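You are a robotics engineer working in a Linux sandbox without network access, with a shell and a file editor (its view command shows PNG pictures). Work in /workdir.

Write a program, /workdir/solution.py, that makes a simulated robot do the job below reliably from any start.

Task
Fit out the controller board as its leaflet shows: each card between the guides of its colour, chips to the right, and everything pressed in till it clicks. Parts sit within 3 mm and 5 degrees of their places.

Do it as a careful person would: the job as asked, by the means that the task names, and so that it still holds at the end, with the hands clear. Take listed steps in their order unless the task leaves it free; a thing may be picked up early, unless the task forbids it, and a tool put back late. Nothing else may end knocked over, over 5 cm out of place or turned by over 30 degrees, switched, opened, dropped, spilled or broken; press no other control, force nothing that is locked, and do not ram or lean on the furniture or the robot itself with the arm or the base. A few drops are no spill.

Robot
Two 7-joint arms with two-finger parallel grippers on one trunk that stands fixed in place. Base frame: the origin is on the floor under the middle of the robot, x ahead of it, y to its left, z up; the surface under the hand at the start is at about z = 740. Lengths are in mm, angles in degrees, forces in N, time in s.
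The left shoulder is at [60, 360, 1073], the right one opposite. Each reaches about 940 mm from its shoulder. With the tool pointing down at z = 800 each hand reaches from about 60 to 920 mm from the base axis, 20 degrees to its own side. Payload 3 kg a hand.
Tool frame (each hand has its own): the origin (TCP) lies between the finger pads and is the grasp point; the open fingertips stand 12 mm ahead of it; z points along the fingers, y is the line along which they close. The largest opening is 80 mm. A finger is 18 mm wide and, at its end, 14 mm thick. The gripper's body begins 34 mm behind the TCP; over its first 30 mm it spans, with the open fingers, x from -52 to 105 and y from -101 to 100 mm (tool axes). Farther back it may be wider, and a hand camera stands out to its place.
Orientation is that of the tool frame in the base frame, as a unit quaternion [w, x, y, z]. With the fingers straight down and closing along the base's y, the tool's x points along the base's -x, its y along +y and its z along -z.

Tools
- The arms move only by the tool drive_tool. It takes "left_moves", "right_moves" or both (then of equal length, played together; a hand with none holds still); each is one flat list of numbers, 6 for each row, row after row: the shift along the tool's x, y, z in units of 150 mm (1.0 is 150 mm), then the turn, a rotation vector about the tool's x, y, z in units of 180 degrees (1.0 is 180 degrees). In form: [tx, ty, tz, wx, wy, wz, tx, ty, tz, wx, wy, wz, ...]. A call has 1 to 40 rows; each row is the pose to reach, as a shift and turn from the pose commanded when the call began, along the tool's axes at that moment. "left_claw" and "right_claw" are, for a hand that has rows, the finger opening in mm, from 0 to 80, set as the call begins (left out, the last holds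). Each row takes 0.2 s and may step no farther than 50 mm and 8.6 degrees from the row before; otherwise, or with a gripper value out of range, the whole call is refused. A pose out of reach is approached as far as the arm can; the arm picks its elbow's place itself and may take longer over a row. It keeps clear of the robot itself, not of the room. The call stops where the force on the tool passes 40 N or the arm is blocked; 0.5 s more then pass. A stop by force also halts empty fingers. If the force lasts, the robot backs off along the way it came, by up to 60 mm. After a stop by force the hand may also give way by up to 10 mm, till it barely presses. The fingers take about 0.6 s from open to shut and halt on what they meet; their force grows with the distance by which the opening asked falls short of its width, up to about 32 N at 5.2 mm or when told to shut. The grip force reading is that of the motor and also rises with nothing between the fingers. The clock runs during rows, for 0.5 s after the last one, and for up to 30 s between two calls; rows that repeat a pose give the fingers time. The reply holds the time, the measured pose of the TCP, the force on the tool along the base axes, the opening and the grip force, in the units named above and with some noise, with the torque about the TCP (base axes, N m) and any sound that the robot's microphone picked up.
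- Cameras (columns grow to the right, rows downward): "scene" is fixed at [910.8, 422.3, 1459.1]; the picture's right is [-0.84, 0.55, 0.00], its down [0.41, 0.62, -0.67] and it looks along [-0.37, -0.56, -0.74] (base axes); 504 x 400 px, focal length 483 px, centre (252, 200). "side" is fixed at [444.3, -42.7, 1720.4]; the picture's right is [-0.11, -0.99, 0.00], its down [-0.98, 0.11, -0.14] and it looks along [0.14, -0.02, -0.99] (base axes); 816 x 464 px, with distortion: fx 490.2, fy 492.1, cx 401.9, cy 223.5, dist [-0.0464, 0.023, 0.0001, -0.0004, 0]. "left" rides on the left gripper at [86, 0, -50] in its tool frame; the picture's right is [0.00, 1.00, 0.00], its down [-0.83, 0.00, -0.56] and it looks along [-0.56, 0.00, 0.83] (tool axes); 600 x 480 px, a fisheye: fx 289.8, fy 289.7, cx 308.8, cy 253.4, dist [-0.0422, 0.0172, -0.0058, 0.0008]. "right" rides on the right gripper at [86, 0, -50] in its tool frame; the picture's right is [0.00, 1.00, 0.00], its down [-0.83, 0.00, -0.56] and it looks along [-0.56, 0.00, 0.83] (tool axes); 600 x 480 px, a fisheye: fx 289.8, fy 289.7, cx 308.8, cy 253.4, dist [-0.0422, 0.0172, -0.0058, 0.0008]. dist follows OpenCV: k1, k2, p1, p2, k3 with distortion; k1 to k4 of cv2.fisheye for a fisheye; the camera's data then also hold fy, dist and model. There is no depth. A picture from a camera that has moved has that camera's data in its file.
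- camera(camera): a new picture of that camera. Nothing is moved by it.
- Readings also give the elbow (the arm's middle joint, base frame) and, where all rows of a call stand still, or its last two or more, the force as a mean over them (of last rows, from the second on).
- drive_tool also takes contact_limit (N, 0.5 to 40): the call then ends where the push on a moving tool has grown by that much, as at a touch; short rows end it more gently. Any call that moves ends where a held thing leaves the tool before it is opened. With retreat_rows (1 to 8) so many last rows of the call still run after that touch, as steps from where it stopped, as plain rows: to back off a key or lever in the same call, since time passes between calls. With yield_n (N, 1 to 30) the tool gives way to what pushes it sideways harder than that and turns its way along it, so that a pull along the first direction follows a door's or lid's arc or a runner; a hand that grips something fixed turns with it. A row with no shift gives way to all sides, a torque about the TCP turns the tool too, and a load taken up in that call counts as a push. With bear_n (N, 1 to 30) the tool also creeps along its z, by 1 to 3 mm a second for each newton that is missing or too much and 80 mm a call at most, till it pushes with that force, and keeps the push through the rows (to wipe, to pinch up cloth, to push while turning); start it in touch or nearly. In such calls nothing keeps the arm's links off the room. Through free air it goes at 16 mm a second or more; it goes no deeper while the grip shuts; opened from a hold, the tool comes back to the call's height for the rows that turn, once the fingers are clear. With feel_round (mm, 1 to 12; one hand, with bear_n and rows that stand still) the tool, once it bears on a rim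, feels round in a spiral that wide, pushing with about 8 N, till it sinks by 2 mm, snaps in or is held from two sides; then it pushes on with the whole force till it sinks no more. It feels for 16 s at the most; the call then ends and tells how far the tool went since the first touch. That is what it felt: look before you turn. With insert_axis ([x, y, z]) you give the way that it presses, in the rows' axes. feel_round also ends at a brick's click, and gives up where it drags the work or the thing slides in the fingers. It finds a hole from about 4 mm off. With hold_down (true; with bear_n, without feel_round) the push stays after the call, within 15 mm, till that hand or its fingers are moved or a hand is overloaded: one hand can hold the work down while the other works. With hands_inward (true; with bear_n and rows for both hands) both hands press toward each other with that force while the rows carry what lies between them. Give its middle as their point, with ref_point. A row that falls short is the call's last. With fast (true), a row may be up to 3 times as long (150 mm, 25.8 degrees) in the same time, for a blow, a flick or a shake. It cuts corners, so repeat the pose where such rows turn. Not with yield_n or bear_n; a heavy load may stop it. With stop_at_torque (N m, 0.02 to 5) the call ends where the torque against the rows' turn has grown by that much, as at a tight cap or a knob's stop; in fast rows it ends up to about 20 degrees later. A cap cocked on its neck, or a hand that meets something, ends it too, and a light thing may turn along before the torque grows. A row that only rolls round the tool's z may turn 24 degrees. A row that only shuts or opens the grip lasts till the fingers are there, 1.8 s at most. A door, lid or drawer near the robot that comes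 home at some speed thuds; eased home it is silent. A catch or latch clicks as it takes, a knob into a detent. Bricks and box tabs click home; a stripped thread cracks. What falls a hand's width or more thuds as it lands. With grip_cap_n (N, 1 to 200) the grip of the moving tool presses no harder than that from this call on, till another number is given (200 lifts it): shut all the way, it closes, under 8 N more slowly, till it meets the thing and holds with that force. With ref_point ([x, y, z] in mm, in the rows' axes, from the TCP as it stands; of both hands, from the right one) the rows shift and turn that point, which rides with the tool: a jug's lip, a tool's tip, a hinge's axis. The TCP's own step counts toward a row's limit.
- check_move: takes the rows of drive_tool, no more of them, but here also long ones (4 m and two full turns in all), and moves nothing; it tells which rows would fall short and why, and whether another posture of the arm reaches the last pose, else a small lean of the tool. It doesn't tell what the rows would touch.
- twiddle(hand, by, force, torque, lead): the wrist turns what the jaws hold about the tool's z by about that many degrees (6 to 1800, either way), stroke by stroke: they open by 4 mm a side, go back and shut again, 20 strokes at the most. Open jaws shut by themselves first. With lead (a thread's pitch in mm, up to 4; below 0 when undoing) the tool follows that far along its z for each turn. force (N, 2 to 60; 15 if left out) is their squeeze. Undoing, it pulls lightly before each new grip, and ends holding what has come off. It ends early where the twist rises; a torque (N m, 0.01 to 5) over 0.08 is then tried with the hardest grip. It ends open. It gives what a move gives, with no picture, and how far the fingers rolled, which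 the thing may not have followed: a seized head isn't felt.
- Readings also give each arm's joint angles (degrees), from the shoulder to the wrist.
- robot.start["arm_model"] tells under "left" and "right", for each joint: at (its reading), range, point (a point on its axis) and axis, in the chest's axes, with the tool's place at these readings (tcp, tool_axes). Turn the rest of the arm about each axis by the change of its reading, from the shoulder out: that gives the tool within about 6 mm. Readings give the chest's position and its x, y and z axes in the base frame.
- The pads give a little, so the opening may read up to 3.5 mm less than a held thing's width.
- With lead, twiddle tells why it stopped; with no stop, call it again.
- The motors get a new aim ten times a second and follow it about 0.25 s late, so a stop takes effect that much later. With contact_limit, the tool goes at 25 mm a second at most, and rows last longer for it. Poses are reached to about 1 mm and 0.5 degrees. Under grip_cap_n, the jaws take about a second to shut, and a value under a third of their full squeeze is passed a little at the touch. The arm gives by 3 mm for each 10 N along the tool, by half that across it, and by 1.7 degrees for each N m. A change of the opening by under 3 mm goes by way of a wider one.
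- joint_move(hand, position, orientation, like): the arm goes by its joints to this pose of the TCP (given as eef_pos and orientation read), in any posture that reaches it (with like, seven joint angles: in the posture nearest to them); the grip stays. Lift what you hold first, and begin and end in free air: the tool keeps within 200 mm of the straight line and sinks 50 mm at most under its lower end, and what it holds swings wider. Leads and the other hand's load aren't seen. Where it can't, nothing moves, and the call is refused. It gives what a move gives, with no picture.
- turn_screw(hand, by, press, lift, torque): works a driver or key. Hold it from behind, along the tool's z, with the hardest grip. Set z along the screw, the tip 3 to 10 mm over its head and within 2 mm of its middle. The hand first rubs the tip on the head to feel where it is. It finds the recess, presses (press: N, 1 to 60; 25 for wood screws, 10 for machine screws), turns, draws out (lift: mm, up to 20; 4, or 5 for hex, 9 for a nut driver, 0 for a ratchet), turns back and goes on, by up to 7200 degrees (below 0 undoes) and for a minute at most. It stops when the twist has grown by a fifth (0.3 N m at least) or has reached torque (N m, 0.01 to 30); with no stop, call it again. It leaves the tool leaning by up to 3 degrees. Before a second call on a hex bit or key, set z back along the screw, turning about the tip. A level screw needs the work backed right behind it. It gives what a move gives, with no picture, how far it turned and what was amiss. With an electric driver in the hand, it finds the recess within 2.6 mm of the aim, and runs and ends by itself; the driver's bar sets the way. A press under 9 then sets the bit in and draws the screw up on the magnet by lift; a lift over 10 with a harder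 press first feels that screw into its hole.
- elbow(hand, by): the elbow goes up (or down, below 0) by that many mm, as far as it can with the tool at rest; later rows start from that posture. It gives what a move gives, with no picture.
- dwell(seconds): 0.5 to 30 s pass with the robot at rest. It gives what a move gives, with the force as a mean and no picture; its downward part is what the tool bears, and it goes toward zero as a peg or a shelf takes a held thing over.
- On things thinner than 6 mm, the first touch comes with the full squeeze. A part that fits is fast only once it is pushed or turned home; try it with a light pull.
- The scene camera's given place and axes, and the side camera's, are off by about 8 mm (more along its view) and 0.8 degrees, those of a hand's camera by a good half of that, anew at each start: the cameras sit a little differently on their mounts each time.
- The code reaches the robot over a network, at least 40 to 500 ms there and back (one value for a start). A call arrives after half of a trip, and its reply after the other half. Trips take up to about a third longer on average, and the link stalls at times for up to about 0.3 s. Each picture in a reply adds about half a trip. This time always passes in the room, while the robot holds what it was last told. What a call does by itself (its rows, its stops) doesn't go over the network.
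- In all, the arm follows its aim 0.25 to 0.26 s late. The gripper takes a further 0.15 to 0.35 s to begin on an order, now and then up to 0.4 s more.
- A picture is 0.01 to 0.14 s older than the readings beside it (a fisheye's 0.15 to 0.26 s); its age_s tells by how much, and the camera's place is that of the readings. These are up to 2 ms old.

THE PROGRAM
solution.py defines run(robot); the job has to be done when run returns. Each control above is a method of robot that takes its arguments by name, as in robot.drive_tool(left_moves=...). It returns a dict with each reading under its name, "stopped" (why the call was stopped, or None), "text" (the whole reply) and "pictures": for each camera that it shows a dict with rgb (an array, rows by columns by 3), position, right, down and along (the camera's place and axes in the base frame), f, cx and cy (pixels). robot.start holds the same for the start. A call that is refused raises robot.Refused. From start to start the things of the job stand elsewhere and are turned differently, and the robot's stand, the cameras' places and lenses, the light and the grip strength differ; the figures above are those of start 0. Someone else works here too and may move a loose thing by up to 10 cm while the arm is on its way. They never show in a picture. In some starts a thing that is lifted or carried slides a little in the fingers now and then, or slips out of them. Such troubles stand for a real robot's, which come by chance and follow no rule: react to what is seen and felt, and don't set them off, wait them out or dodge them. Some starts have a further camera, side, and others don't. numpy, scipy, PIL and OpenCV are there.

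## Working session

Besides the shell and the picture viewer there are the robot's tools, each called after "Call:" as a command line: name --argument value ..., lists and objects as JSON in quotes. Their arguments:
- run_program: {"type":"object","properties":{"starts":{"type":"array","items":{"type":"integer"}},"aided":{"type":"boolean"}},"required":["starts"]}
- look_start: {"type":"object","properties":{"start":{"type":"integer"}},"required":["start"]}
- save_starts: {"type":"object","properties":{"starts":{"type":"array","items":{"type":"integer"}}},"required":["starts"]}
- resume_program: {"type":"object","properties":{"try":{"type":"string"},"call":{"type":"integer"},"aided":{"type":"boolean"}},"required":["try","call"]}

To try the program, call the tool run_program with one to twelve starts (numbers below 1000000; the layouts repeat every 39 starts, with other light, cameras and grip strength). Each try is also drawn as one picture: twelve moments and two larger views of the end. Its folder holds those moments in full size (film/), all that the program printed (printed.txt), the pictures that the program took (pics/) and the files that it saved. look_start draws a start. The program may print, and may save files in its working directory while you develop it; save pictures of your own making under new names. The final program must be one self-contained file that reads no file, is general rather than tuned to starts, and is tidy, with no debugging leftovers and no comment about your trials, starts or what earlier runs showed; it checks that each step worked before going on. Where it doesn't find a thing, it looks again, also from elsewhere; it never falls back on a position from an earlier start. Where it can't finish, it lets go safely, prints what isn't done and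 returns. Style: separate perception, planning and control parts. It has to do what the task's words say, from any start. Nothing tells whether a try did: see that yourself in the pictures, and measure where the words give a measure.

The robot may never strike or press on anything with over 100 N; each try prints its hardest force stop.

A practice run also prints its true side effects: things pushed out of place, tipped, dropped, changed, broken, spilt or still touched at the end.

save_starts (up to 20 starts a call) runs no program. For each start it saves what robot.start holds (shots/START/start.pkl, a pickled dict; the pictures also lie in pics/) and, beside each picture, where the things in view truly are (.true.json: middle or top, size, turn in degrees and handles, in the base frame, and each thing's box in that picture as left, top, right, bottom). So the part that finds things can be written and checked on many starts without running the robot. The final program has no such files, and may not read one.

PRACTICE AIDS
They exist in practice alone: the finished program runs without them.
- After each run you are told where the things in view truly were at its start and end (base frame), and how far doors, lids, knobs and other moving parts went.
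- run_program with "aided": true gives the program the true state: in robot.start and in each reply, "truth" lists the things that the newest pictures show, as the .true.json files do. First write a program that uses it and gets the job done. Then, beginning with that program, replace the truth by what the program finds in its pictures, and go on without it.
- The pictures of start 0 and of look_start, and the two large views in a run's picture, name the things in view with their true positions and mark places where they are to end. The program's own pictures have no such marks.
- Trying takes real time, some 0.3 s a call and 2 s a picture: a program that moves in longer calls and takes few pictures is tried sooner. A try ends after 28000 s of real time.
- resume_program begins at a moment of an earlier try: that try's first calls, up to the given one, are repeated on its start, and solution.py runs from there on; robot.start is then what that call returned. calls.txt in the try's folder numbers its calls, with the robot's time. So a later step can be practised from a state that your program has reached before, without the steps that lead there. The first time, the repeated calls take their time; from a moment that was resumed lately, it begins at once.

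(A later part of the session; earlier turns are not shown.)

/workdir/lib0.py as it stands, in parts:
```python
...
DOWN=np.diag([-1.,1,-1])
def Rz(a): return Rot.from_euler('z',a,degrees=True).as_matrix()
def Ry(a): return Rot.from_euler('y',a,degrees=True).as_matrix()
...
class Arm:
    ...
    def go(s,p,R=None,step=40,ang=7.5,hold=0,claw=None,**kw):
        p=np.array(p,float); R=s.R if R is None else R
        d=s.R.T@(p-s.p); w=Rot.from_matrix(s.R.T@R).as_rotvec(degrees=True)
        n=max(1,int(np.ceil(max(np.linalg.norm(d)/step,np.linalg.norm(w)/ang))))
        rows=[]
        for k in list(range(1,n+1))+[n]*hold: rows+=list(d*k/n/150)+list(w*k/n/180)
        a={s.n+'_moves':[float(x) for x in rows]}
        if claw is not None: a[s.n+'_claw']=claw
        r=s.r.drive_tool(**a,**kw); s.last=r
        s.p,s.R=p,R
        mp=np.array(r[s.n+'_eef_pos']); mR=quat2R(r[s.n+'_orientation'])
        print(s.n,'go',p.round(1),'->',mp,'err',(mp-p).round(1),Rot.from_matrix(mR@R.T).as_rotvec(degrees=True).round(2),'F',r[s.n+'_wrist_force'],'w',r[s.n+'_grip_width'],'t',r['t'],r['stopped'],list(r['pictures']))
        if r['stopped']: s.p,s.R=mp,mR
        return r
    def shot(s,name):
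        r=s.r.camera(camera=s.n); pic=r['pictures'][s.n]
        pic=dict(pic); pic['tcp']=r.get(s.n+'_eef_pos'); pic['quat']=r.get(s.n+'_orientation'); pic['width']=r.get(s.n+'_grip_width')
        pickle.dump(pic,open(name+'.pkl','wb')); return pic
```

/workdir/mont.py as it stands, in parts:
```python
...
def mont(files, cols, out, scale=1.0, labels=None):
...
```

Call:
run_program --starts '[3]'

```text
start 3: the program ran to its end; ended at 33 s after 28 calls; force stops 0; side effects: none; picture: runs/004_start3/film.png
truly, at the start (base frame, mm): white circuit card middle [560.0, 77.0, 787.0], turned -96.0 degrees; red circuit card middle [552.0, 4.0, 787.0], turned -96.0 degrees; yellow circuit card middle [567.0, 147.0, 787.0], turned -96.0 degrees; green circuit card middle [556.0, 40.0, 787.0], turned -96.0 degrees; blue circuit card middle [564.0, 111.0, 787.0], turned -96.0 degrees; relay middle [773.0, -211.0, 750.0], turned -22.0 degrees; blade fuse middle [856.0, -265.0, 744.0], turned -83.0 degrees; relay middle [507.0, -291.0, 762.0], turned 150.0 degrees; blade fuse middle [702.0, -265.0, 744.0], turned -179.0 degrees; green loop plug middle [387.0, -134.0, 759.0], turned 67.0 degrees; orange loop plug middle [811.0, -332.0, 759.0], turned 80.0 degrees; capacitor middle [459.0, -82.0, 763.0], turned 109.0 degrees; memory cell middle [763.0, -286.0, 757.0], turned -98.0 degrees; card stand middle [560.0, 79.0, 753.0], turned -96.0 degrees; parts block middle [575.0, -118.0, 747.0], turned -90.0 degrees; controller leaflet middle [939.0, -10.0, 873.0], turned -90.0 degrees
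truly, at the end (base frame, mm): white circuit card middle [560.0, 77.0, 787.0], turned -96.0 degrees; red circuit card middle [552.0, 4.0, 787.0], turned -96.0 degrees; yellow circuit card middle [567.0, 147.0, 787.0], turned -96.0 degrees; green circuit card middle [556.0, 40.0, 787.0], turned -96.0 degrees; blue circuit card middle [564.0, 111.0, 787.0], turned -96.0 degrees; relay middle [773.0, -211.0, 750.0], turned -22.0 degrees; blade fuse middle [856.0, -265.0, 744.0], turned -83.0 degrees; relay middle [507.0, -291.0, 762.0], turned 150.0 degrees; blade fuse middle [702.0, -265.0, 744.0], turned -179.0 degrees; green loop plug middle [387.0, -134.0, 759.0], turned 67.0 degrees; orange loop plug middle [811.0, -332.0, 759.0], turned 80.0 degrees; capacitor middle [459.0, -82.0, 763.0], turned 109.0 degrees; memory cell middle [763.0, -286.0, 757.0], turned -98.0 degrees; parts block middle [575.0, -118.0, 747.0], turned -90.0 degrees; force sensor middle [585.0, 525.0, 752.0], turned -90.0 degrees; controller leaflet middle [939.0, -10.0, 873.0], turned -90.0 degrees
002], [-0.0001, 1.0, 0.0001], [0.0002, -0.0001, 1.0]]
dict_keys(['stopped', 'text', 't', 'left_eef_pos', 'left_orientation', 'left_wrist_force', 'left_torque', 'left_grip_width', 'left_grasp_force', 'left_joint angles', 'left_elbow', 'right_eef_pos', 'right_orientation', 'right_wrist_force', 'right_torque', 'right_grip_width', 'right_grasp_force', 'right_joint angles', 'right_elbow', "left joints allow a turn about the tool's z of", 'chest position', 'chest axes', 'pictures'])
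right go [ 700. -150. 1050.] -> [ 699.3 -148.1 1050.6] err [-0.7  1.9  0.6] [ 0.06 -0.02 -0.22] F [-0.8, -0.9, 0.9] w 79.8 t 5.1 None []
right go [ 914.5 -150.  1004.7] -> [ 916.4 -149.1 1003.8] err [ 1.9  0.9 -0.9] [ 0.06  0.09 -0.22] F [0.4, -1.0, 0.0] w 79.8 t 7.3 None []
right go [ 914.5  -10.  1004.7] -> [ 913.9 -103.1 1004.3] err [ -0.6 -93.1  -0.4] [-0.05 -0.02 -0.25] F [0.2, 0.7, 0.6] w 79.8 t 9.1 None []
right go [ 914.5  130.  1004.7] -> [ 912.4  -97.7 1004.9] err [-2.100e+00 -2.277e+02  2.000e-01] [ 0.06 -0.13 -0.22] F [-0.5, -0.4, 0.2] w 79.8 t 10.7 None []
right go [879.5 130.  934.7] -> [876.9 -99.5 934.1] err [  -2.6 -229.5   -0.6] [-0.03 -0.13  0.11] F [0.2, -0.1, 0.1] w 79.8 t 12.8 None []
right go [879.5 -10.  934.7] -> [ 876.5 -238.9  933.7] err [  -3.  -228.9   -1. ] [-0.03 -0.13  0.11] F [-0.5, -0.2, 0.4] w 79.8 t 15.1 None []
right go [ 879.5 -150.   934.7] -> [ 878.  -379.9  932.8] err [  -1.5 -229.9   -1.9] [-0.03 -0.13  0.11] F [-0.1, -0.1, 0.4] w 79.8 t 17.3 None []
right go [ 844.5 -150.   869.7] -> [ 842.6 -380.6  869.7] err [  -1.9 -230.6    0. ] [-0.03 -0.13  0.11] F [0.1, 0.0, -0.9] w 79.8 t 19.0 None []
right go [844.5 -10.  869.7] -> [ 842.3 -238.1  867.5] err [  -2.2 -228.1   -2.2] [-0.03 -0.02  0.11] F [-0.5, 0.1, -0.1] w 79.8 t 21.2 None []
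right go [844.5 130.  869.7] -> [842.3 -98.5 868.8] err [  -2.2 -228.5   -0.9] [-0.14 -0.13  0.08] F [0.7, 0.2, -0.2] w 79.8 t 23.5 None []
taken
right go [ 700.  100. 1000.] -> [ 699.6 -131.4  998.7] err [  -0.4 -231.4   -1.3] [ 0.23 -0.23  0.11] F [-1.0, 1.1, 0.4] w 79.8 t 26.2 None []
right go [743.7 100.  828.6] -> [ 743.1 -130.4  826.8] err [  -0.6 -230.4   -1.8] [ 0.15 -0.08  0.21] F [-0.7, 0.1, -0.4] w 79.8 t 28.2 None []
right go [743.7   0.  828.6] -> [ 742.3 -230.5  826.6] err [  -1.4 -230.5   -2. ] [ 0.15 -0.19  0.21] F [-0.2, 0.4, 1.0] w 79.8 t 30.1 None []
right go [ 743.7 -100.   828.6] -> [ 744.  -329.9  827.1] err [   0.3 -229.9   -1.5] [ 0.15 -0.19  0.21] F [0.5, 0.2, 0.4] w 79.8 t 32.3 None []
```

```bash
cd /workdir; ls -R runs/004_start3 | head -70; cat runs/004_start3/printed.txt | head -30; cat runs/004_start3/calls.txt | cut -c1-300 | head
```

```text
runs/004_start3:
board0.pkl
board1.pkl
board2.pkl
calls.txt
film
film.png
leaf0.pkl
leaf1.pkl
leaf2.pkl
leaf3.pkl
leaf4.pkl
leaf5.pkl
leaf6.pkl
leaf7.pkl
leaf8.pkl
pics
printed.txt
solution.py

runs/004_start3/film:
00_0s.png
01_5s.png
02_5s.png
03_11s.png
04_11s.png
05_17s.png
06_17s.png
07_24s.png
08_24s.png
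09_30s.png
10_30s.png
11_33s.png

runs/004_start3/pics:
000_left.json
000_left.png
000_right.json
000_right.png
000_scene.json
000_scene.png
000_side.json
000_side.png
005_right.json
005_right.png
007_right.json
007_right.png
010_right.json
010_right.png
012_right.json
012_right.png
014_right.json
014_right.png
017_right.json
017_right.png
019_right.json
019_right.png
021_right.json
021_right.png
024_right.json
024_right.png
025_right.json
025_right.png
028_right.json
028_right.png
031_right.json
031_right.png
033_right.json
033_right.png
left go [ 500.  450. 1090.] -> [ 500.   450.3 1090.4] err [0.  0.3 0.4] [-0.11 -0.11 -0.11] F [1.6, -0.4, -0.7] w 80.0 t 2.5 None []
t: 2.5
left_eef_pos: [500.0, 450.3, 1090.4]
left_orientation: [0.001, 0.001, 1.0, -0.001]
left_wrist_force: [1.6, -0.4, -0.7]
left_torque: [0.03, 0.03, 0.02]
left_grip_width: 80.0
left_grasp_force: 0.1
left_joint angles: [-1.5, -18.1, -9.4, 135.0, -3.1, 62.9, -9.1]
left_elbow: [39.7, 371.0, 1396.7]
right_eef_pos: [449.6, -305.5, 1083.7]
right_orientation: [0.0, 0.0, 1.0, 0.0]
right_wrist_force: [0.4, 0.2, -0.5]
right_torque: [0.0, 0.03, -0.01]
right_grip_width: 79.8
right_grasp_force: 0.2
right_joint angles: [2.8, -27.9, 4.7, 144.7, 2.5, 63.1, 5.9]
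right_elbow: [-16.4, -357.2, 1391.1]
left joints allow a turn about the tool's z of: [240.0, -130.0]
chest position: [-0.1, -0.1, 1072.9]
chest axes: [[1.0, 0.0001, -0.0002], [-0.0001, 1.0, 0.0001], [0.0002, -0.0001, 1.0]]
dict_keys(['stopped', 'text', 't', 'left_eef_pos', 'left_orientation', 'left_wrist_force', 'left_torque', 'left_grip_width', 'left_grasp_force', 'left_joint angles', 'left_elbow', 'right_eef_pos', 'right_orientation', 'right_wrist_force', 'right_torque', 'right_grip_width', 'right_grasp_force', 'right_joint angles', 'right_elbow', "left joints allow a turn about the tool's z of", 'chest position', 'chest axes', 'pictures'])
right go [ 700. -150. 1050.] -> [ 699.3 -148.1 1050.6] err [-0.7  1.9  0.6] [ 0.06 -0.02 -0.22] F [-0.8, -0.9, 0.9] w 79.8 t 5.1 None []
right go [ 914.5 -150.  1004.7] -> [ 916.4 -149.1 1003.8] err [ 1.9  0.9 -0.9] [ 0.06  0.09 -0.22] F [0.4, -1.0, 0.0] w 79.8 t 7.3 None []
right go [ 914.5  -10.  1004.7] -> [ 913.9 -103.1 1004.3] err [ -0.6 -93.1  -0.4] [-0.05 -0.02 -0.25] F [0.2, 0.7, 0.6] w 79.8 t 9.1 None []
right go [ 914.5  130.  1004.7] -> [ 912.4  -97.7 1004.9] err [-2.100e+00 -2.277e+02  2.000e-01] [ 0.06 -0.13 -0.22] F [-0.5, -0.4, 0.2] w 79.8 t 10.7 None []
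right go [879.5 130.  934.7] -> [876.9 -99.5 934.1] err [  -2.6 -229.5   -0.6] [-0.03 -0.13  0.11] F [0.2, -0.1, 0.1] w 79.8 t 12.8 None []
right go [879.5 -10.  934.7] -> [ 876.5 -238.9  933.7] err [  -3.  -228.9   -1. ] [-0.03 -0.13  0.11] F [-0.5, -0.2, 0.4] w 79.8 t 15.1 None []
right go [ 879.5 -150.   934.7] -> [ 878.  -379.9  932.8] err [  -1.5 -229.9   -1.9] [-0.03 -0.13  0.11] F [-0.1, -0.1, 0.4] w 79.8 t 17.3 None []
right go [ 844.5 -150.   869.7] -> [ 842.6 -380.6  869.7] err [  -1.9 -230.6    0. ] [-0.03 -0.13  0.11] F [0.1, 0.0, -0.9] w 79.8 t 19.0 None []
1 2.5 s drive_tool
2 5.1 s drive_tool
3 7.3 s drive_tool
4 7.6 s camera
5 9.1 s drive_tool
6 9.3 s camera
7 10.7 s drive_tool
8 10.9 s camera
9 12.8 s drive_tool
10 13.1 s camera
```

View /workdir/runs/004_start3/film.png

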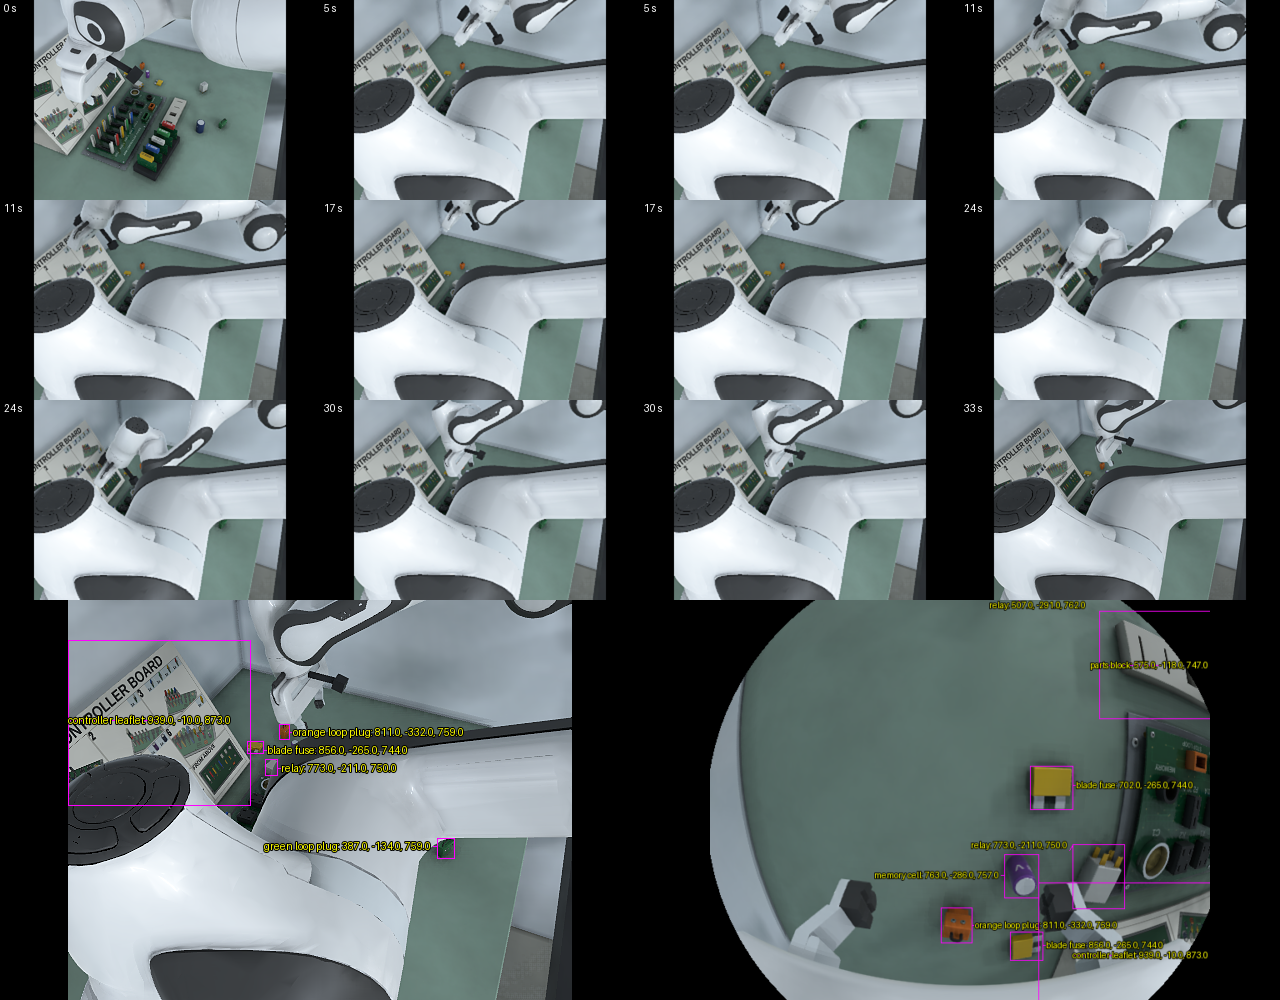

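```bash
cd /workdir; sed -i "s/if r\['stopped'\]: s.p,s.R=mp,mR/if r['stopped'] or np.linalg.norm(mp-p)>6: s.p,s.R=mp,mR; print(r['text'][-400:])/" lib0.py; cat > solution.py <<'E'
import sys; sys.path.insert(0,'/workdir')
from lib0 import *
def cam_at(c,pitch,yaw=0):
    R=Rz(yaw)@Ry(pitch)@DOWN
    return np.array(c,float)-R@np.array([86,0,-50.]),R
def run(robot):
    L=Arm(robot,'left'); A=Arm(robot,'right')
    A.go([400,-450,1080])
    k=0
    for x,z,ys in((815,1005,(140,30)),(780,935,(0,140)),(745,870,(140,0))):
      for y in ys:
        p,R=cam_at([x,y,z],-30,0)
        if k==0: L.go([700,150,1050],R)
        L.go(p,R,hold=1); L.shot(f'leaf{k}'); k+=1
    L.go([700,100,1000],DOWN)
    j=0
    for y in (100,20):
        p,R=cam_at([680,y,905],20)
        L.go(p,R,hold=1); L.shot(f'board{j}'); j+=1
    p,R=cam_at([520,80,935],20)
    L.go(p+[0,0,50],R);L.go(p,R,hold=1); L.shot(f'board{j}'); j+=1
    L.go([600,100,1050],DOWN)
    L.go([400,450,1080])
    for x,z,ys in((815,1005,(-150,)),(780,935,(-150,)),(745,870,(-150,))):
      for y in ys:
        p,R=cam_at([x,y,z],-30,0)
        if k==6: A.go([700,-150,1050],R)
        A.go(p,R,hold=1); A.shot(f'leaf{k}'); k+=1
    A.go([700,-100,1000],DOWN)
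    for x,y,z in ((690,-100,885),(640,-100,885),(540,-118,885)):
        p,R=cam_at([x,y,z],20)
        A.go(p,R,hold=1); A.shot(f'board{j}'); j+=1
E
```

```text
(no output)
```

Call:
run_program --starts '[3]'

```text
start 3: the program ran to its end; ended at 52 s after 38 calls; force stops 0; side effects: none; picture: runs/005_start3/film.png
truly, at the start (base frame, mm): white circuit card middle [560.0, 77.0, 787.0], turned -96.0 degrees; red circuit card middle [552.0, 4.0, 787.0], turned -96.0 degrees; yellow circuit card middle [567.0, 147.0, 787.0], turned -96.0 degrees; green circuit card middle [556.0, 40.0, 787.0], turned -96.0 degrees; blue circuit card middle [564.0, 111.0, 787.0], turned -96.0 degrees; relay middle [773.0, -211.0, 750.0], turned -22.0 degrees; blade fuse middle [856.0, -265.0, 744.0], turned -83.0 degrees; relay middle [507.0, -291.0, 762.0], turned 150.0 degrees; blade fuse middle [702.0, -265.0, 744.0], turned -179.0 degrees; green loop plug middle [387.0, -134.0, 759.0], turned 67.0 degrees; orange loop plug middle [811.0, -332.0, 759.0], turned 80.0 degrees; capacitor middle [459.0, -82.0, 763.0], turned 109.0 degrees; memory cell middle [763.0, -286.0, 757.0], turned -98.0 degrees; card stand middle [560.0, 79.0, 753.0], turned -96.0 degrees; parts block middle [575.0, -118.0, 747.0], turned -90.0 degrees; controller leaflet middle [939.0, -10.0, 873.0], turned -90.0 degrees
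truly, at the end (base frame, mm): white circuit card middle [560.0, 77.0, 787.0], turned -96.0 degrees; red circuit card middle [552.0, 4.0, 787.0], turned -96.0 degrees; yellow circuit card middle [567.0, 147.0, 787.0], turned -96.0 degrees; green circuit card middle [556.0, 40.0, 787.0], turned -96.0 degrees; blue circuit card middle [564.0, 111.0, 787.0], turned -96.0 degrees; relay middle [773.0, -211.0, 750.0], turned -22.0 degrees; blade fuse middle [856.0, -265.0, 744.0], turned -83.0 degrees; relay middle [507.0, -291.0, 762.0], turned 150.0 degrees; blade fuse middle [702.0, -265.0, 744.0], turned -179.0 degrees; green loop plug middle [387.0, -134.0, 759.0], turned 67.0 degrees; orange loop plug middle [811.0, -332.0, 759.0], turned 80.0 degrees; capacitor middle [459.0, -82.0, 763.0], turned 109.0 degrees; memory cell middle [763.0, -286.0, 757.0], turned -98.0 degrees; parts block middle [575.0, -118.0, 747.0], turned -90.0 degrees; card stand middle [560.0, 79.0, 753.0], turned -96.0 degrees; controller leaflet middle [939.0, -10.0, 873.0], turned -90.0 degrees
0.23] F [-0.1, 0.8, -0.4] w 80.0 t 23.1 None []
1.0, 0.0]
right_wrist_force: [0.7, 0.2, -0.2]
right_torque: [0.06, 0.03, -0.01]
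right_grip_width: 79.8
right_grasp_force: 0.0
right_joint angles: [-5.7, -36.3, -8.1, 151.4, -5.3, 64.8, -10.0]
right_elbow: [-61.2, -359.2, 1376.1]
left joints allow a turn about the tool's z of: [230.0, -100.0]
chest position: [-0.1, -0.0, 1072.9]
chest axes: [[1.0, 0.0, -0.0001], [0.0, 1.0, 0.0], [0.0001, 0.0, 1.0]]
left go [583.7  80.  908.6] -> [585.   78.5 908.8] err [ 1.3 -1.5  0.2] [-0.04  0.04 -0.23] F [0.4, -0.8, -0.4] w 80.0 t 25.9 None []
left go [583.7  80.  858.6] -> [584.8  78.  860.6] err [ 1.1 -2.   2. ] [-0.04  0.15 -0.23] F [-0.5, 0.0, 0.4] w 80.0 t 27.2 None []
left go [ 600.  100. 1050.] -> [ 599.6   98.8 1052.1] err [-0.4 -1.2  2.1] [0.   0.11 0.11] F [1.8, -1.1, -0.2] w 80.0 t 29.4 None []
left go [ 400.  450. 1080.] -> [ 401.5  449.6 1081.9] err [ 1.5 -0.4  1.9] [-0.34  0.    0.  ] F [0.0, -0.3, 0.4] w 80.0 t 32.4 None []
right go [ 700. -150. 1050.] -> [ 699.  -151.9 1049. ] err [-1.  -1.9 -1. ] [ 0.05 -0.13  0.25] F [-0.9, 0.9, -0.5] w 79.8 t 36.1 None []
right go [ 914.5 -150.  1004.7] -> [ 913.6 -152.2 1003.3] err [-0.9 -2.2 -1.4] [-0.06 -0.13  0.22] F [-0.5, -0.8, 0.6] w 79.8 t 38.4 None []
right go [ 879.5 -150.   934.7] -> [ 877.9 -149.2  933.1] err [-1.6  0.8 -1.6] [-0.06 -0.02  0.22] F [-0.2, -0.2, 0.4] w 79.8 t 40.9 None []
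right go [ 844.5 -150.   869.7] -> [ 842.5 -150.8  868.8] err [-2.  -0.8 -0.9] [-0.06 -0.16  0.22] F [0.2, 0.6, -0.2] w 79.8 t 42.7 None []
right go [ 700. -100. 1000.] -> [ 697.9 -101.8 1001.2] err [-2.1 -1.8  1.2] [0.   0.11 0.  ] F [-0.9, -0.6, 0.0] w 79.8 t 45.2 None []
right go [ 753.7 -100.   808.6] -> [ 749.8 -101.1  814.7] err [-3.9 -1.1  6.1] [ 0.11 -0.77 -0.02] F [-1.0, 0.4, 0.2] w 79.8 t 47.5 None []
e: 0.0
right_joint angles: [15.5, 81.9, 15.3, 20.8, -8.6, 96.0, 20.6]
right_elbow: [365.0, -250.9, 1039.0]
right hand out of reach, approached as far as the arm can: row 5 (row 5: the arm is stretched; short by 5.0 mm and 1.0 degrees)
right joints allow a turn about the tool's z of: [100.0, -230.0]
chest position: [-0.2, -0.0, 1072.9]
chest axes: [[1.0, 0.0, 0.0], [0.0, 1.0, 0.0], [0.0, 0.0, 1.0]]
right go [ 703.7 -100.   808.6] -> [704.4 -99.1 808.4] err [ 0.7  0.9 -0.2] [-0.25 -0.08 -0.07] F [0.0, 0.3, -0.5] w 79.8 t 49.5 None []
right go [ 603.7 -118.   808.6] -> [ 605.8 -117.5  808.4] err [ 2.1  0.5 -0.2] [-0.25 -0.19 -0.07] F [0.1, -0.1, -0.8] w 79.8 t 51.5 None []
```

```bash
cd /workdir; cat > cam.py <<'E'
import numpy as np, cv2, pickle
def load(f): return pickle.load(open(f,'rb'))
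def project(pic,P):
    P=np.asarray(P,float); d=P-np.asarray(pic['position'])
    x=d@np.asarray(pic['right']); y=d@np.asarray(pic['down']); z=d@np.asarray(pic['along'])
    if pic.get('model')=='fisheye':
        r=np.hypot(x,y)+1e-9; t=np.arctan2(r,z); k=pic['dist']; t2=t*t
        td=t*(1+t2*(k[0]+t2*(k[1]+t2*(k[2]+t2*k[3]))))
        return np.stack([pic['cx']+pic['f']*td*x/r,pic['cy']+pic['fy']*td*y/r],-1)
    a=x/z;b=y/z
    if 'dist' in pic:
        k=pic['dist']; r2=a*a+b*b; s=1+k[0]*r2+k[1]*r2*r2
        a,b=a*s,b*s
    return np.stack([pic['cx']+pic['f']*a,pic['cy']+pic.get('fy',pic['f'])*b],-1)
def plane_view(pic,o,u,v,w,h,res):
    j,i=np.meshgrid(np.arange(int(w*res))/res,np.arange(int(h*res))/res)
    P=np.asarray(o,float)+j[...,None]*np.asarray(u,float)+i[...,None]*np.asarray(v,float)
    uv=project(pic,P).astype(np.float32)
    return cv2.remap(pic['rgb'][...,::-1],uv[...,0],uv[...,1],cv2.INTER_CUBIC)
E
python3 -c "
from cam import *; from mont import *
P=[load(f'runs/005_start3/leaf{k}.pkl') for k in range(9)]
mont([p['rgb'][::-1,::-1,::-1] for p in P],3,'v/a.png',1,list(range(9)))
"; grep ' go ' runs/005_start3/printed.txt | cut -c1-100
```

```text
right go [ 400. -450. 1080.] -> [ 400.1 -448.2 1079.1] err [ 0.1  1.8 -0.9] [0.   0.   0.11] F [0.3,
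left go [ 700.  150. 1050.] -> [ 699.4  149.7 1050.3] err [-0.6 -0.3  0.3] [-0.06 -0.27  0.22] F [-0
left go [ 914.5  140.  1004.7] -> [ 916.5  140.6 1004.3] err [ 2.   0.6 -0.4] [ 0.08 -0.13  0.14] F 
left go [ 914.5   30.  1004.7] -> [ 914.2  103.6 1005. ] err [-0.3 73.6  0.3] [ 0.08 -0.27  0.14] F 
left go [879.5   0.  934.7] -> [874.8  -1.6 936.5] err [-4.7 -1.6  1.8] [-0.13  0.09 -0.39] F [0.0, 
left go [879.5 140.  934.7] -> [876.4 138.5 934.5] err [-3.1 -1.5 -0.2] [-0.14  0.09  0.08] F [0.6, 
left go [844.5 140.  869.7] -> [841.8 139.9 869.4] err [-2.7 -0.1 -0.3] [-0.11  0.09 -0.03] F [0.2, 
left go [844.5   0.  869.7] -> [ 8.423e+02 -5.000e-01  8.706e+02] err [-2.2 -0.5  0.9] [-0.14  0.09 
left go [ 700.  100. 1000.] -> [ 698.    99.4 1001.5] err [-2.  -0.6  1.5] [-0.11 -0.11 -0.23] F [-0
left go [743.7 100.  828.6] -> [742.5  99.9 829.4] err [-1.2 -0.1  0.8] [-0.15  0.15 -0.21] F [0.0, 
left go [743.7  20.  828.6] -> [740.3  80.  829.1] err [-3.4 60.   0.5] [-0.04  0.04 -0.23] F [-0.1,
left go [583.7  80.  908.6] -> [585.   78.5 908.8] err [ 1.3 -1.5  0.2] [-0.04  0.04 -0.23] F [0.4, 
left go [583.7  80.  858.6] -> [584.8  78.  860.6] err [ 1.1 -2.   2. ] [-0.04  0.15 -0.23] F [-0.5,
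left go [ 600.  100. 1050.] -> [ 599.6   98.8 1052.1] err [-0.4 -1.2  2.1] [0.   0.11 0.11] F [1.8, 
left go [ 400.  450. 1080.] -> [ 401.5  449.6 1081.9] err [ 1.5 -0.4  1.9] [-0.34  0.    0.  ] F [0.
right go [ 700. -150. 1050.] -> [ 699.  -151.9 1049. ] err [-1.  -1.9 -1. ] [ 0.05 -0.13  0.25] F [-
right go [ 914.5 -150.  1004.7] -> [ 913.6 -152.2 1003.3] err [-0.9 -2.2 -1.4] [-0.06 -0.13  0.22] F
right go [ 879.5 -150.   934.7] -> [ 877.9 -149.2  933.1] err [-1.6  0.8 -1.6] [-0.06 -0.02  0.22] F
right go [ 844.5 -150.   869.7] -> [ 842.5 -150.8  868.8] err [-2.  -0.8 -0.9] [-0.06 -0.16  0.22] F
right go [ 700. -100. 1000.] -> [ 697.9 -101.8 1001.2] err [-2.1 -1.8  1.2] [0.   0.11 0.  ] F [-0.9
right go [ 753.7 -100.   808.6] -> [ 749.8 -101.1  814.7] err [-3.9 -1.1  6.1] [ 0.11 -0.77 -0.02] F
right go [ 703.7 -100.   808.6] -> [704.4 -99.1 808.4] err [ 0.7  0.9 -0.2] [-0.25 -0.08 -0.07] F [0
right go [ 603.7 -118.   808.6] -> [ 605.8 -117.5  808.4] err [ 2.1  0.5 -0.2] [-0.25 -0.19 -0.07] F
```

View /workdir/v/a.png

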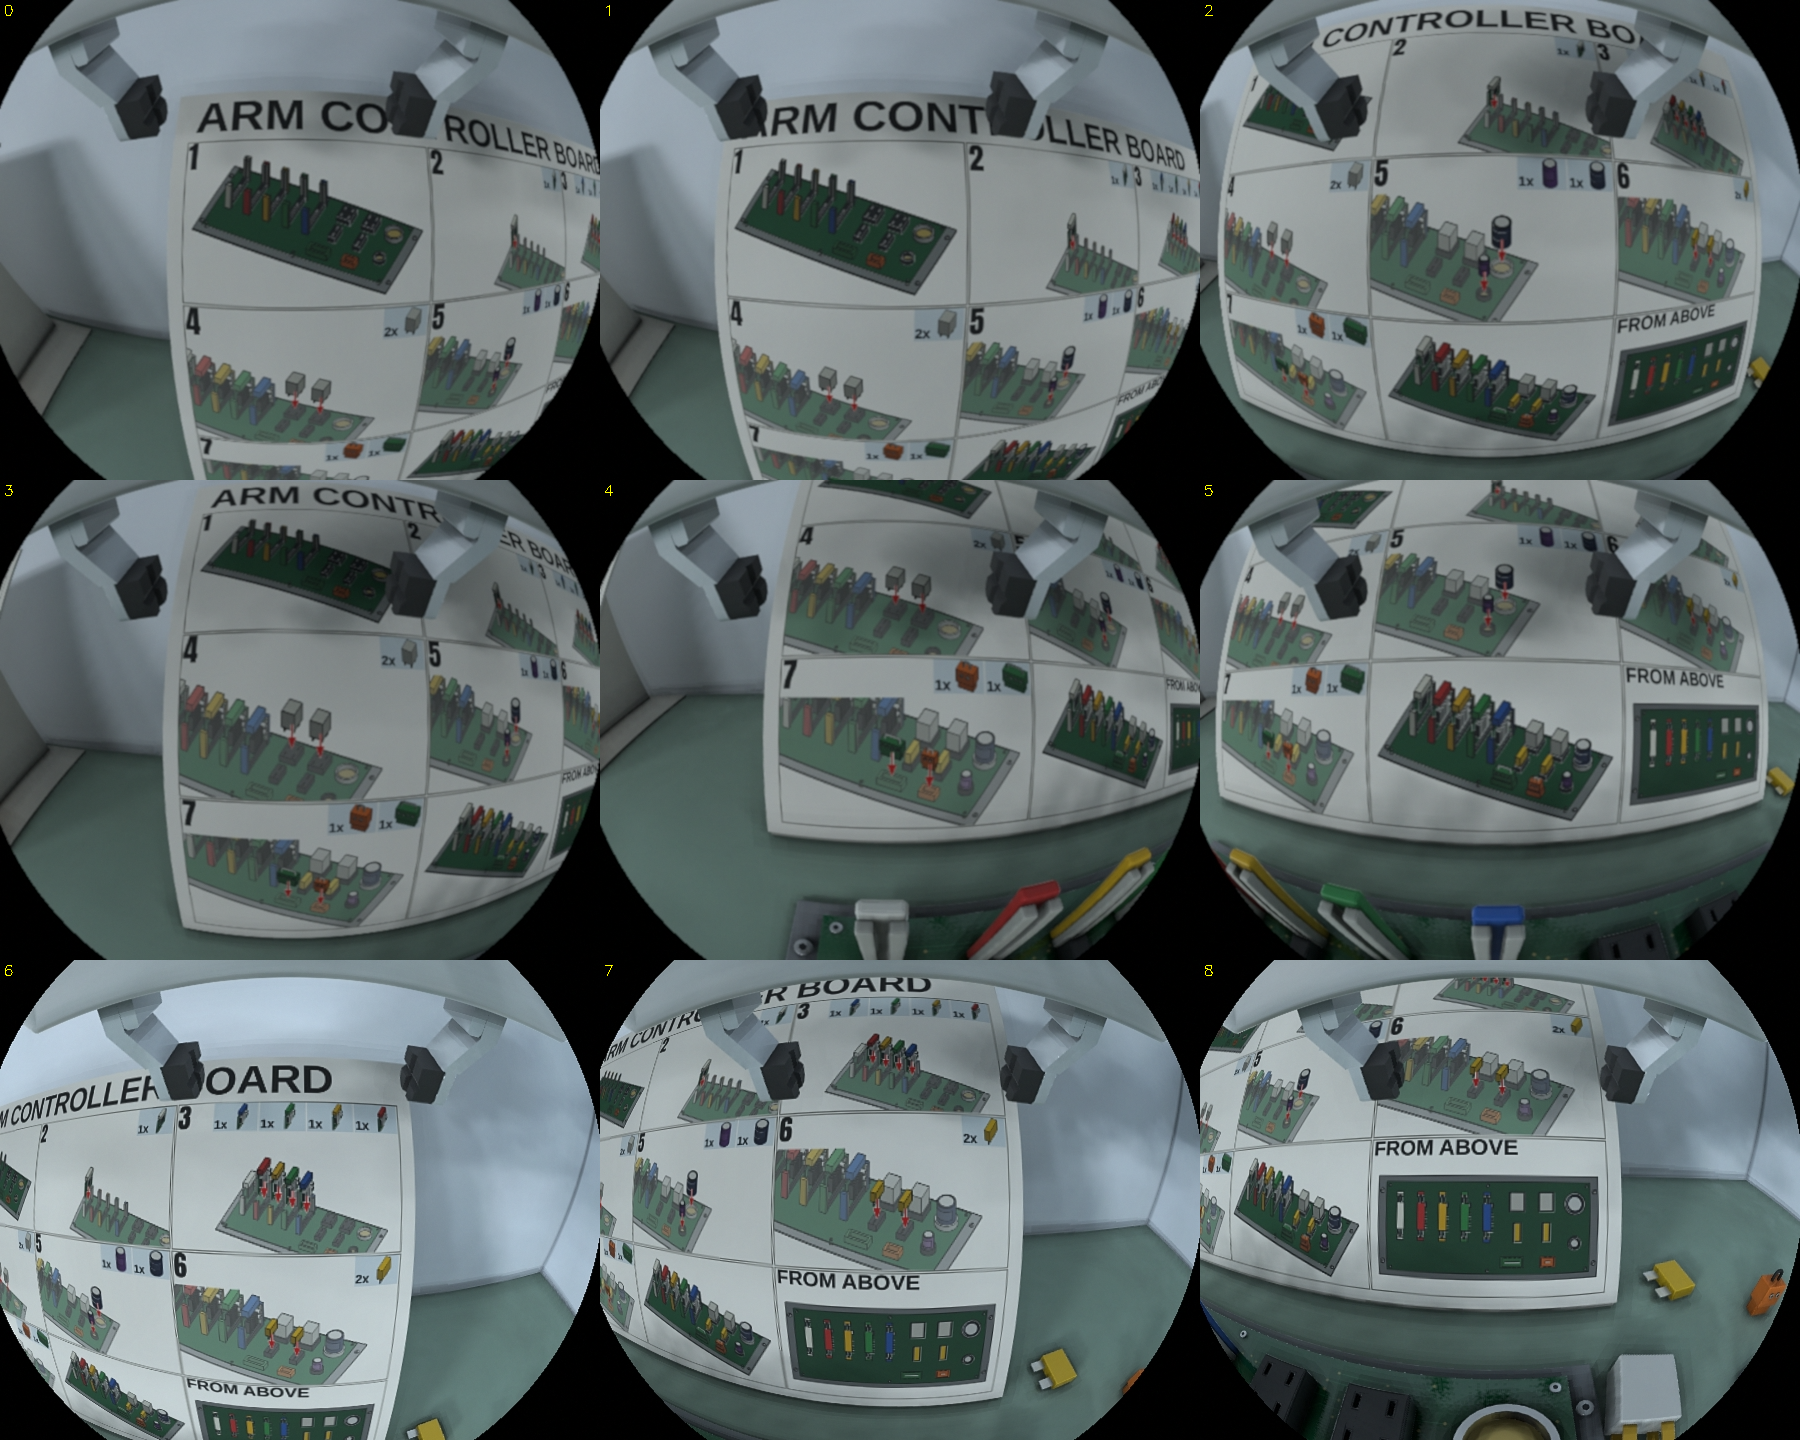

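```bash
cd /workdir; python3 -c "
from cam import *; from mont import *
P=[load(f'runs/005_start3/board{k}.pkl') for k in range(6)]
mont([P[k]['rgb'][::-1,::-1,::-1] for k in (0,2,3,5)],2,'v/a.png',1.6,[0,2,3,5])
p=load('runs/005_start3/leaf8.pkl')
cv2.imwrite('v/b.png',cv2.resize(p['rgb'][::-1,::-1,::-1][170:340,160:430],None,fx=5,fy=5,interpolation=cv2.INTER_CUBIC))
"
```

```text
(no output)
```

View /workdir/v/a.png

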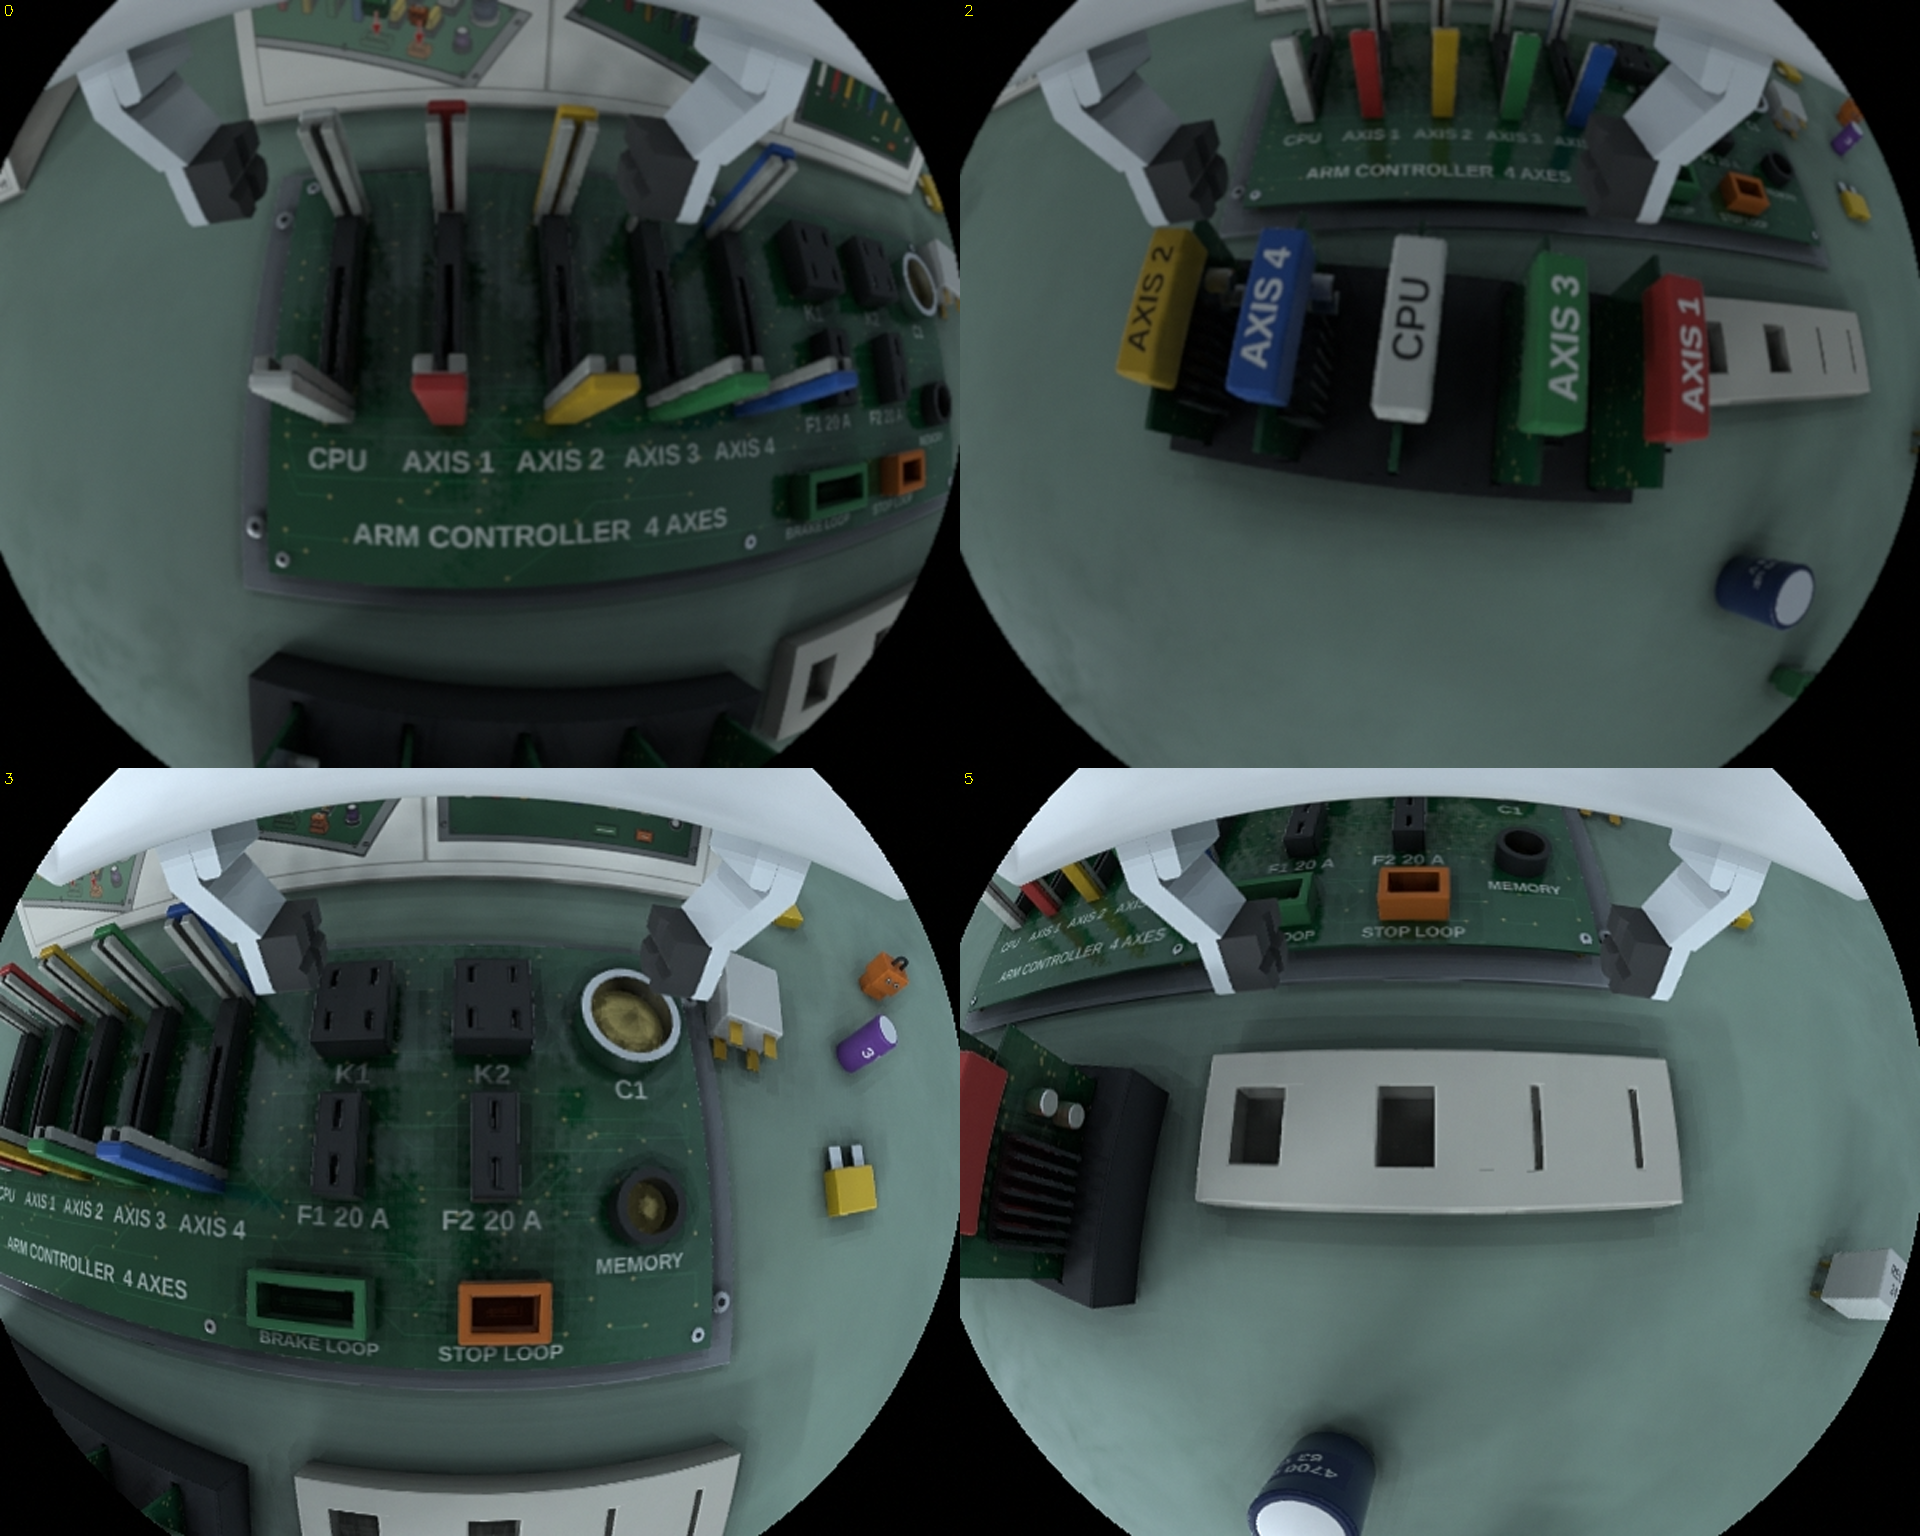

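View /workdir/v/b.png

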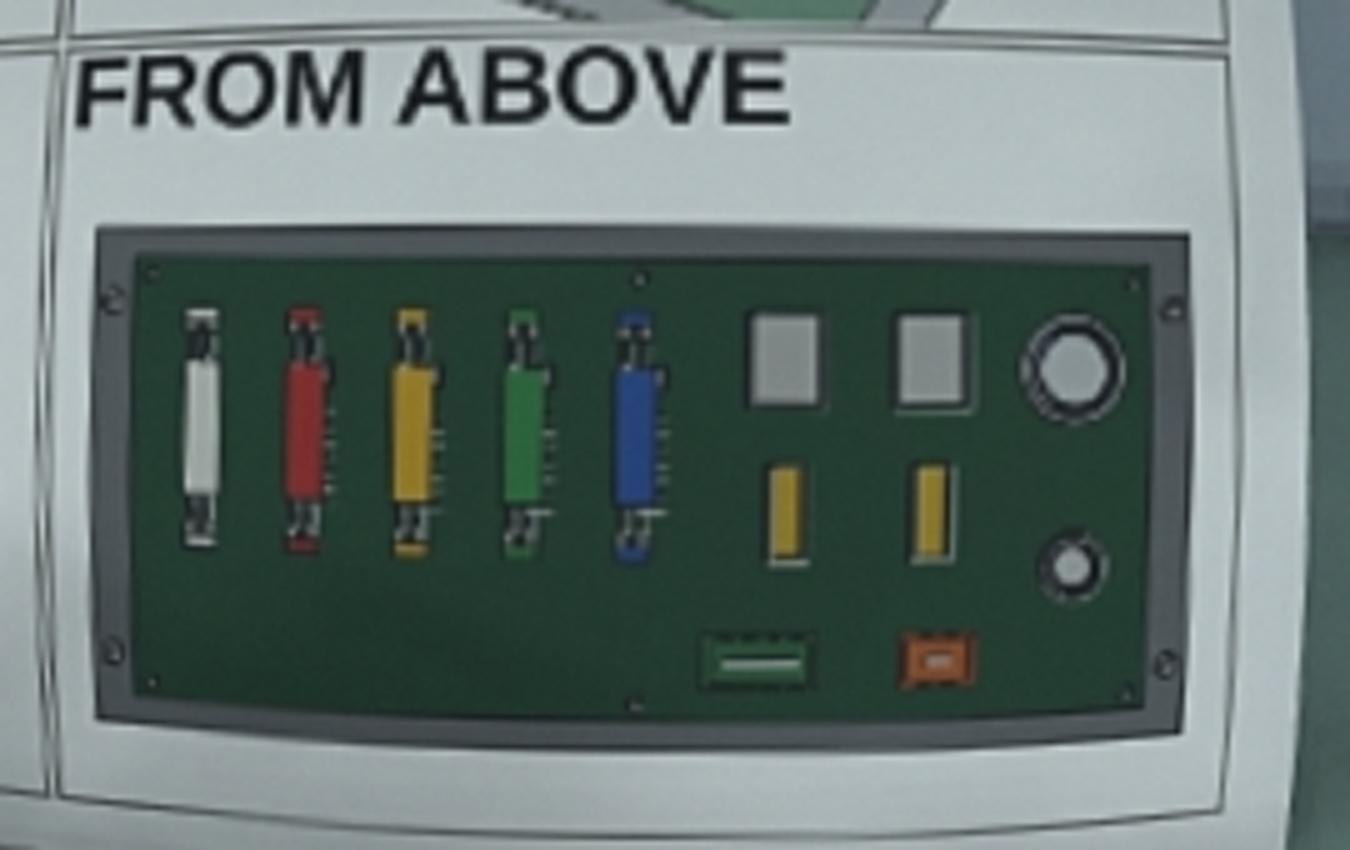

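```bash
cd /workdir; python3 -c "
from cam import *; from mont import *; from truth import *
ims=[]
for i in range(39):
    s=load(f'shots/{i}/start.pkl')
    res=0.5
    # up = +x, left=+y
    a=plane_view(s['pictures']['left'],[1000,320,748],[0,-1,0],[-1,0,0],820,660,res)
    b=plane_view(s['pictures']['right'],[1000,320,748],[0,-1,0],[-1,0,0],820,660,res)
    c=int(res*(320+70)); a[:,c:]=b[:,c:]
    a=cv2.convertScaleAbs(a,alpha=1.4)
    for x in range(400,1000,100): cv2.line(a,(0,int((1000-x)*res)),(8,int((1000-x)*res)),(0,0,255))
    for y in range(-400,400,100): cv2.line(a,(int((320-y)*res),0),(int((320-y)*res),8),(0,0,255))
    ims.append(a)
mont(ims[:20],5,'v/a.png',1,list(range(20)))
mont(ims[20:],5,'v/b.png',1,list(range(20,39)))
"
```

```text
(no output)
```

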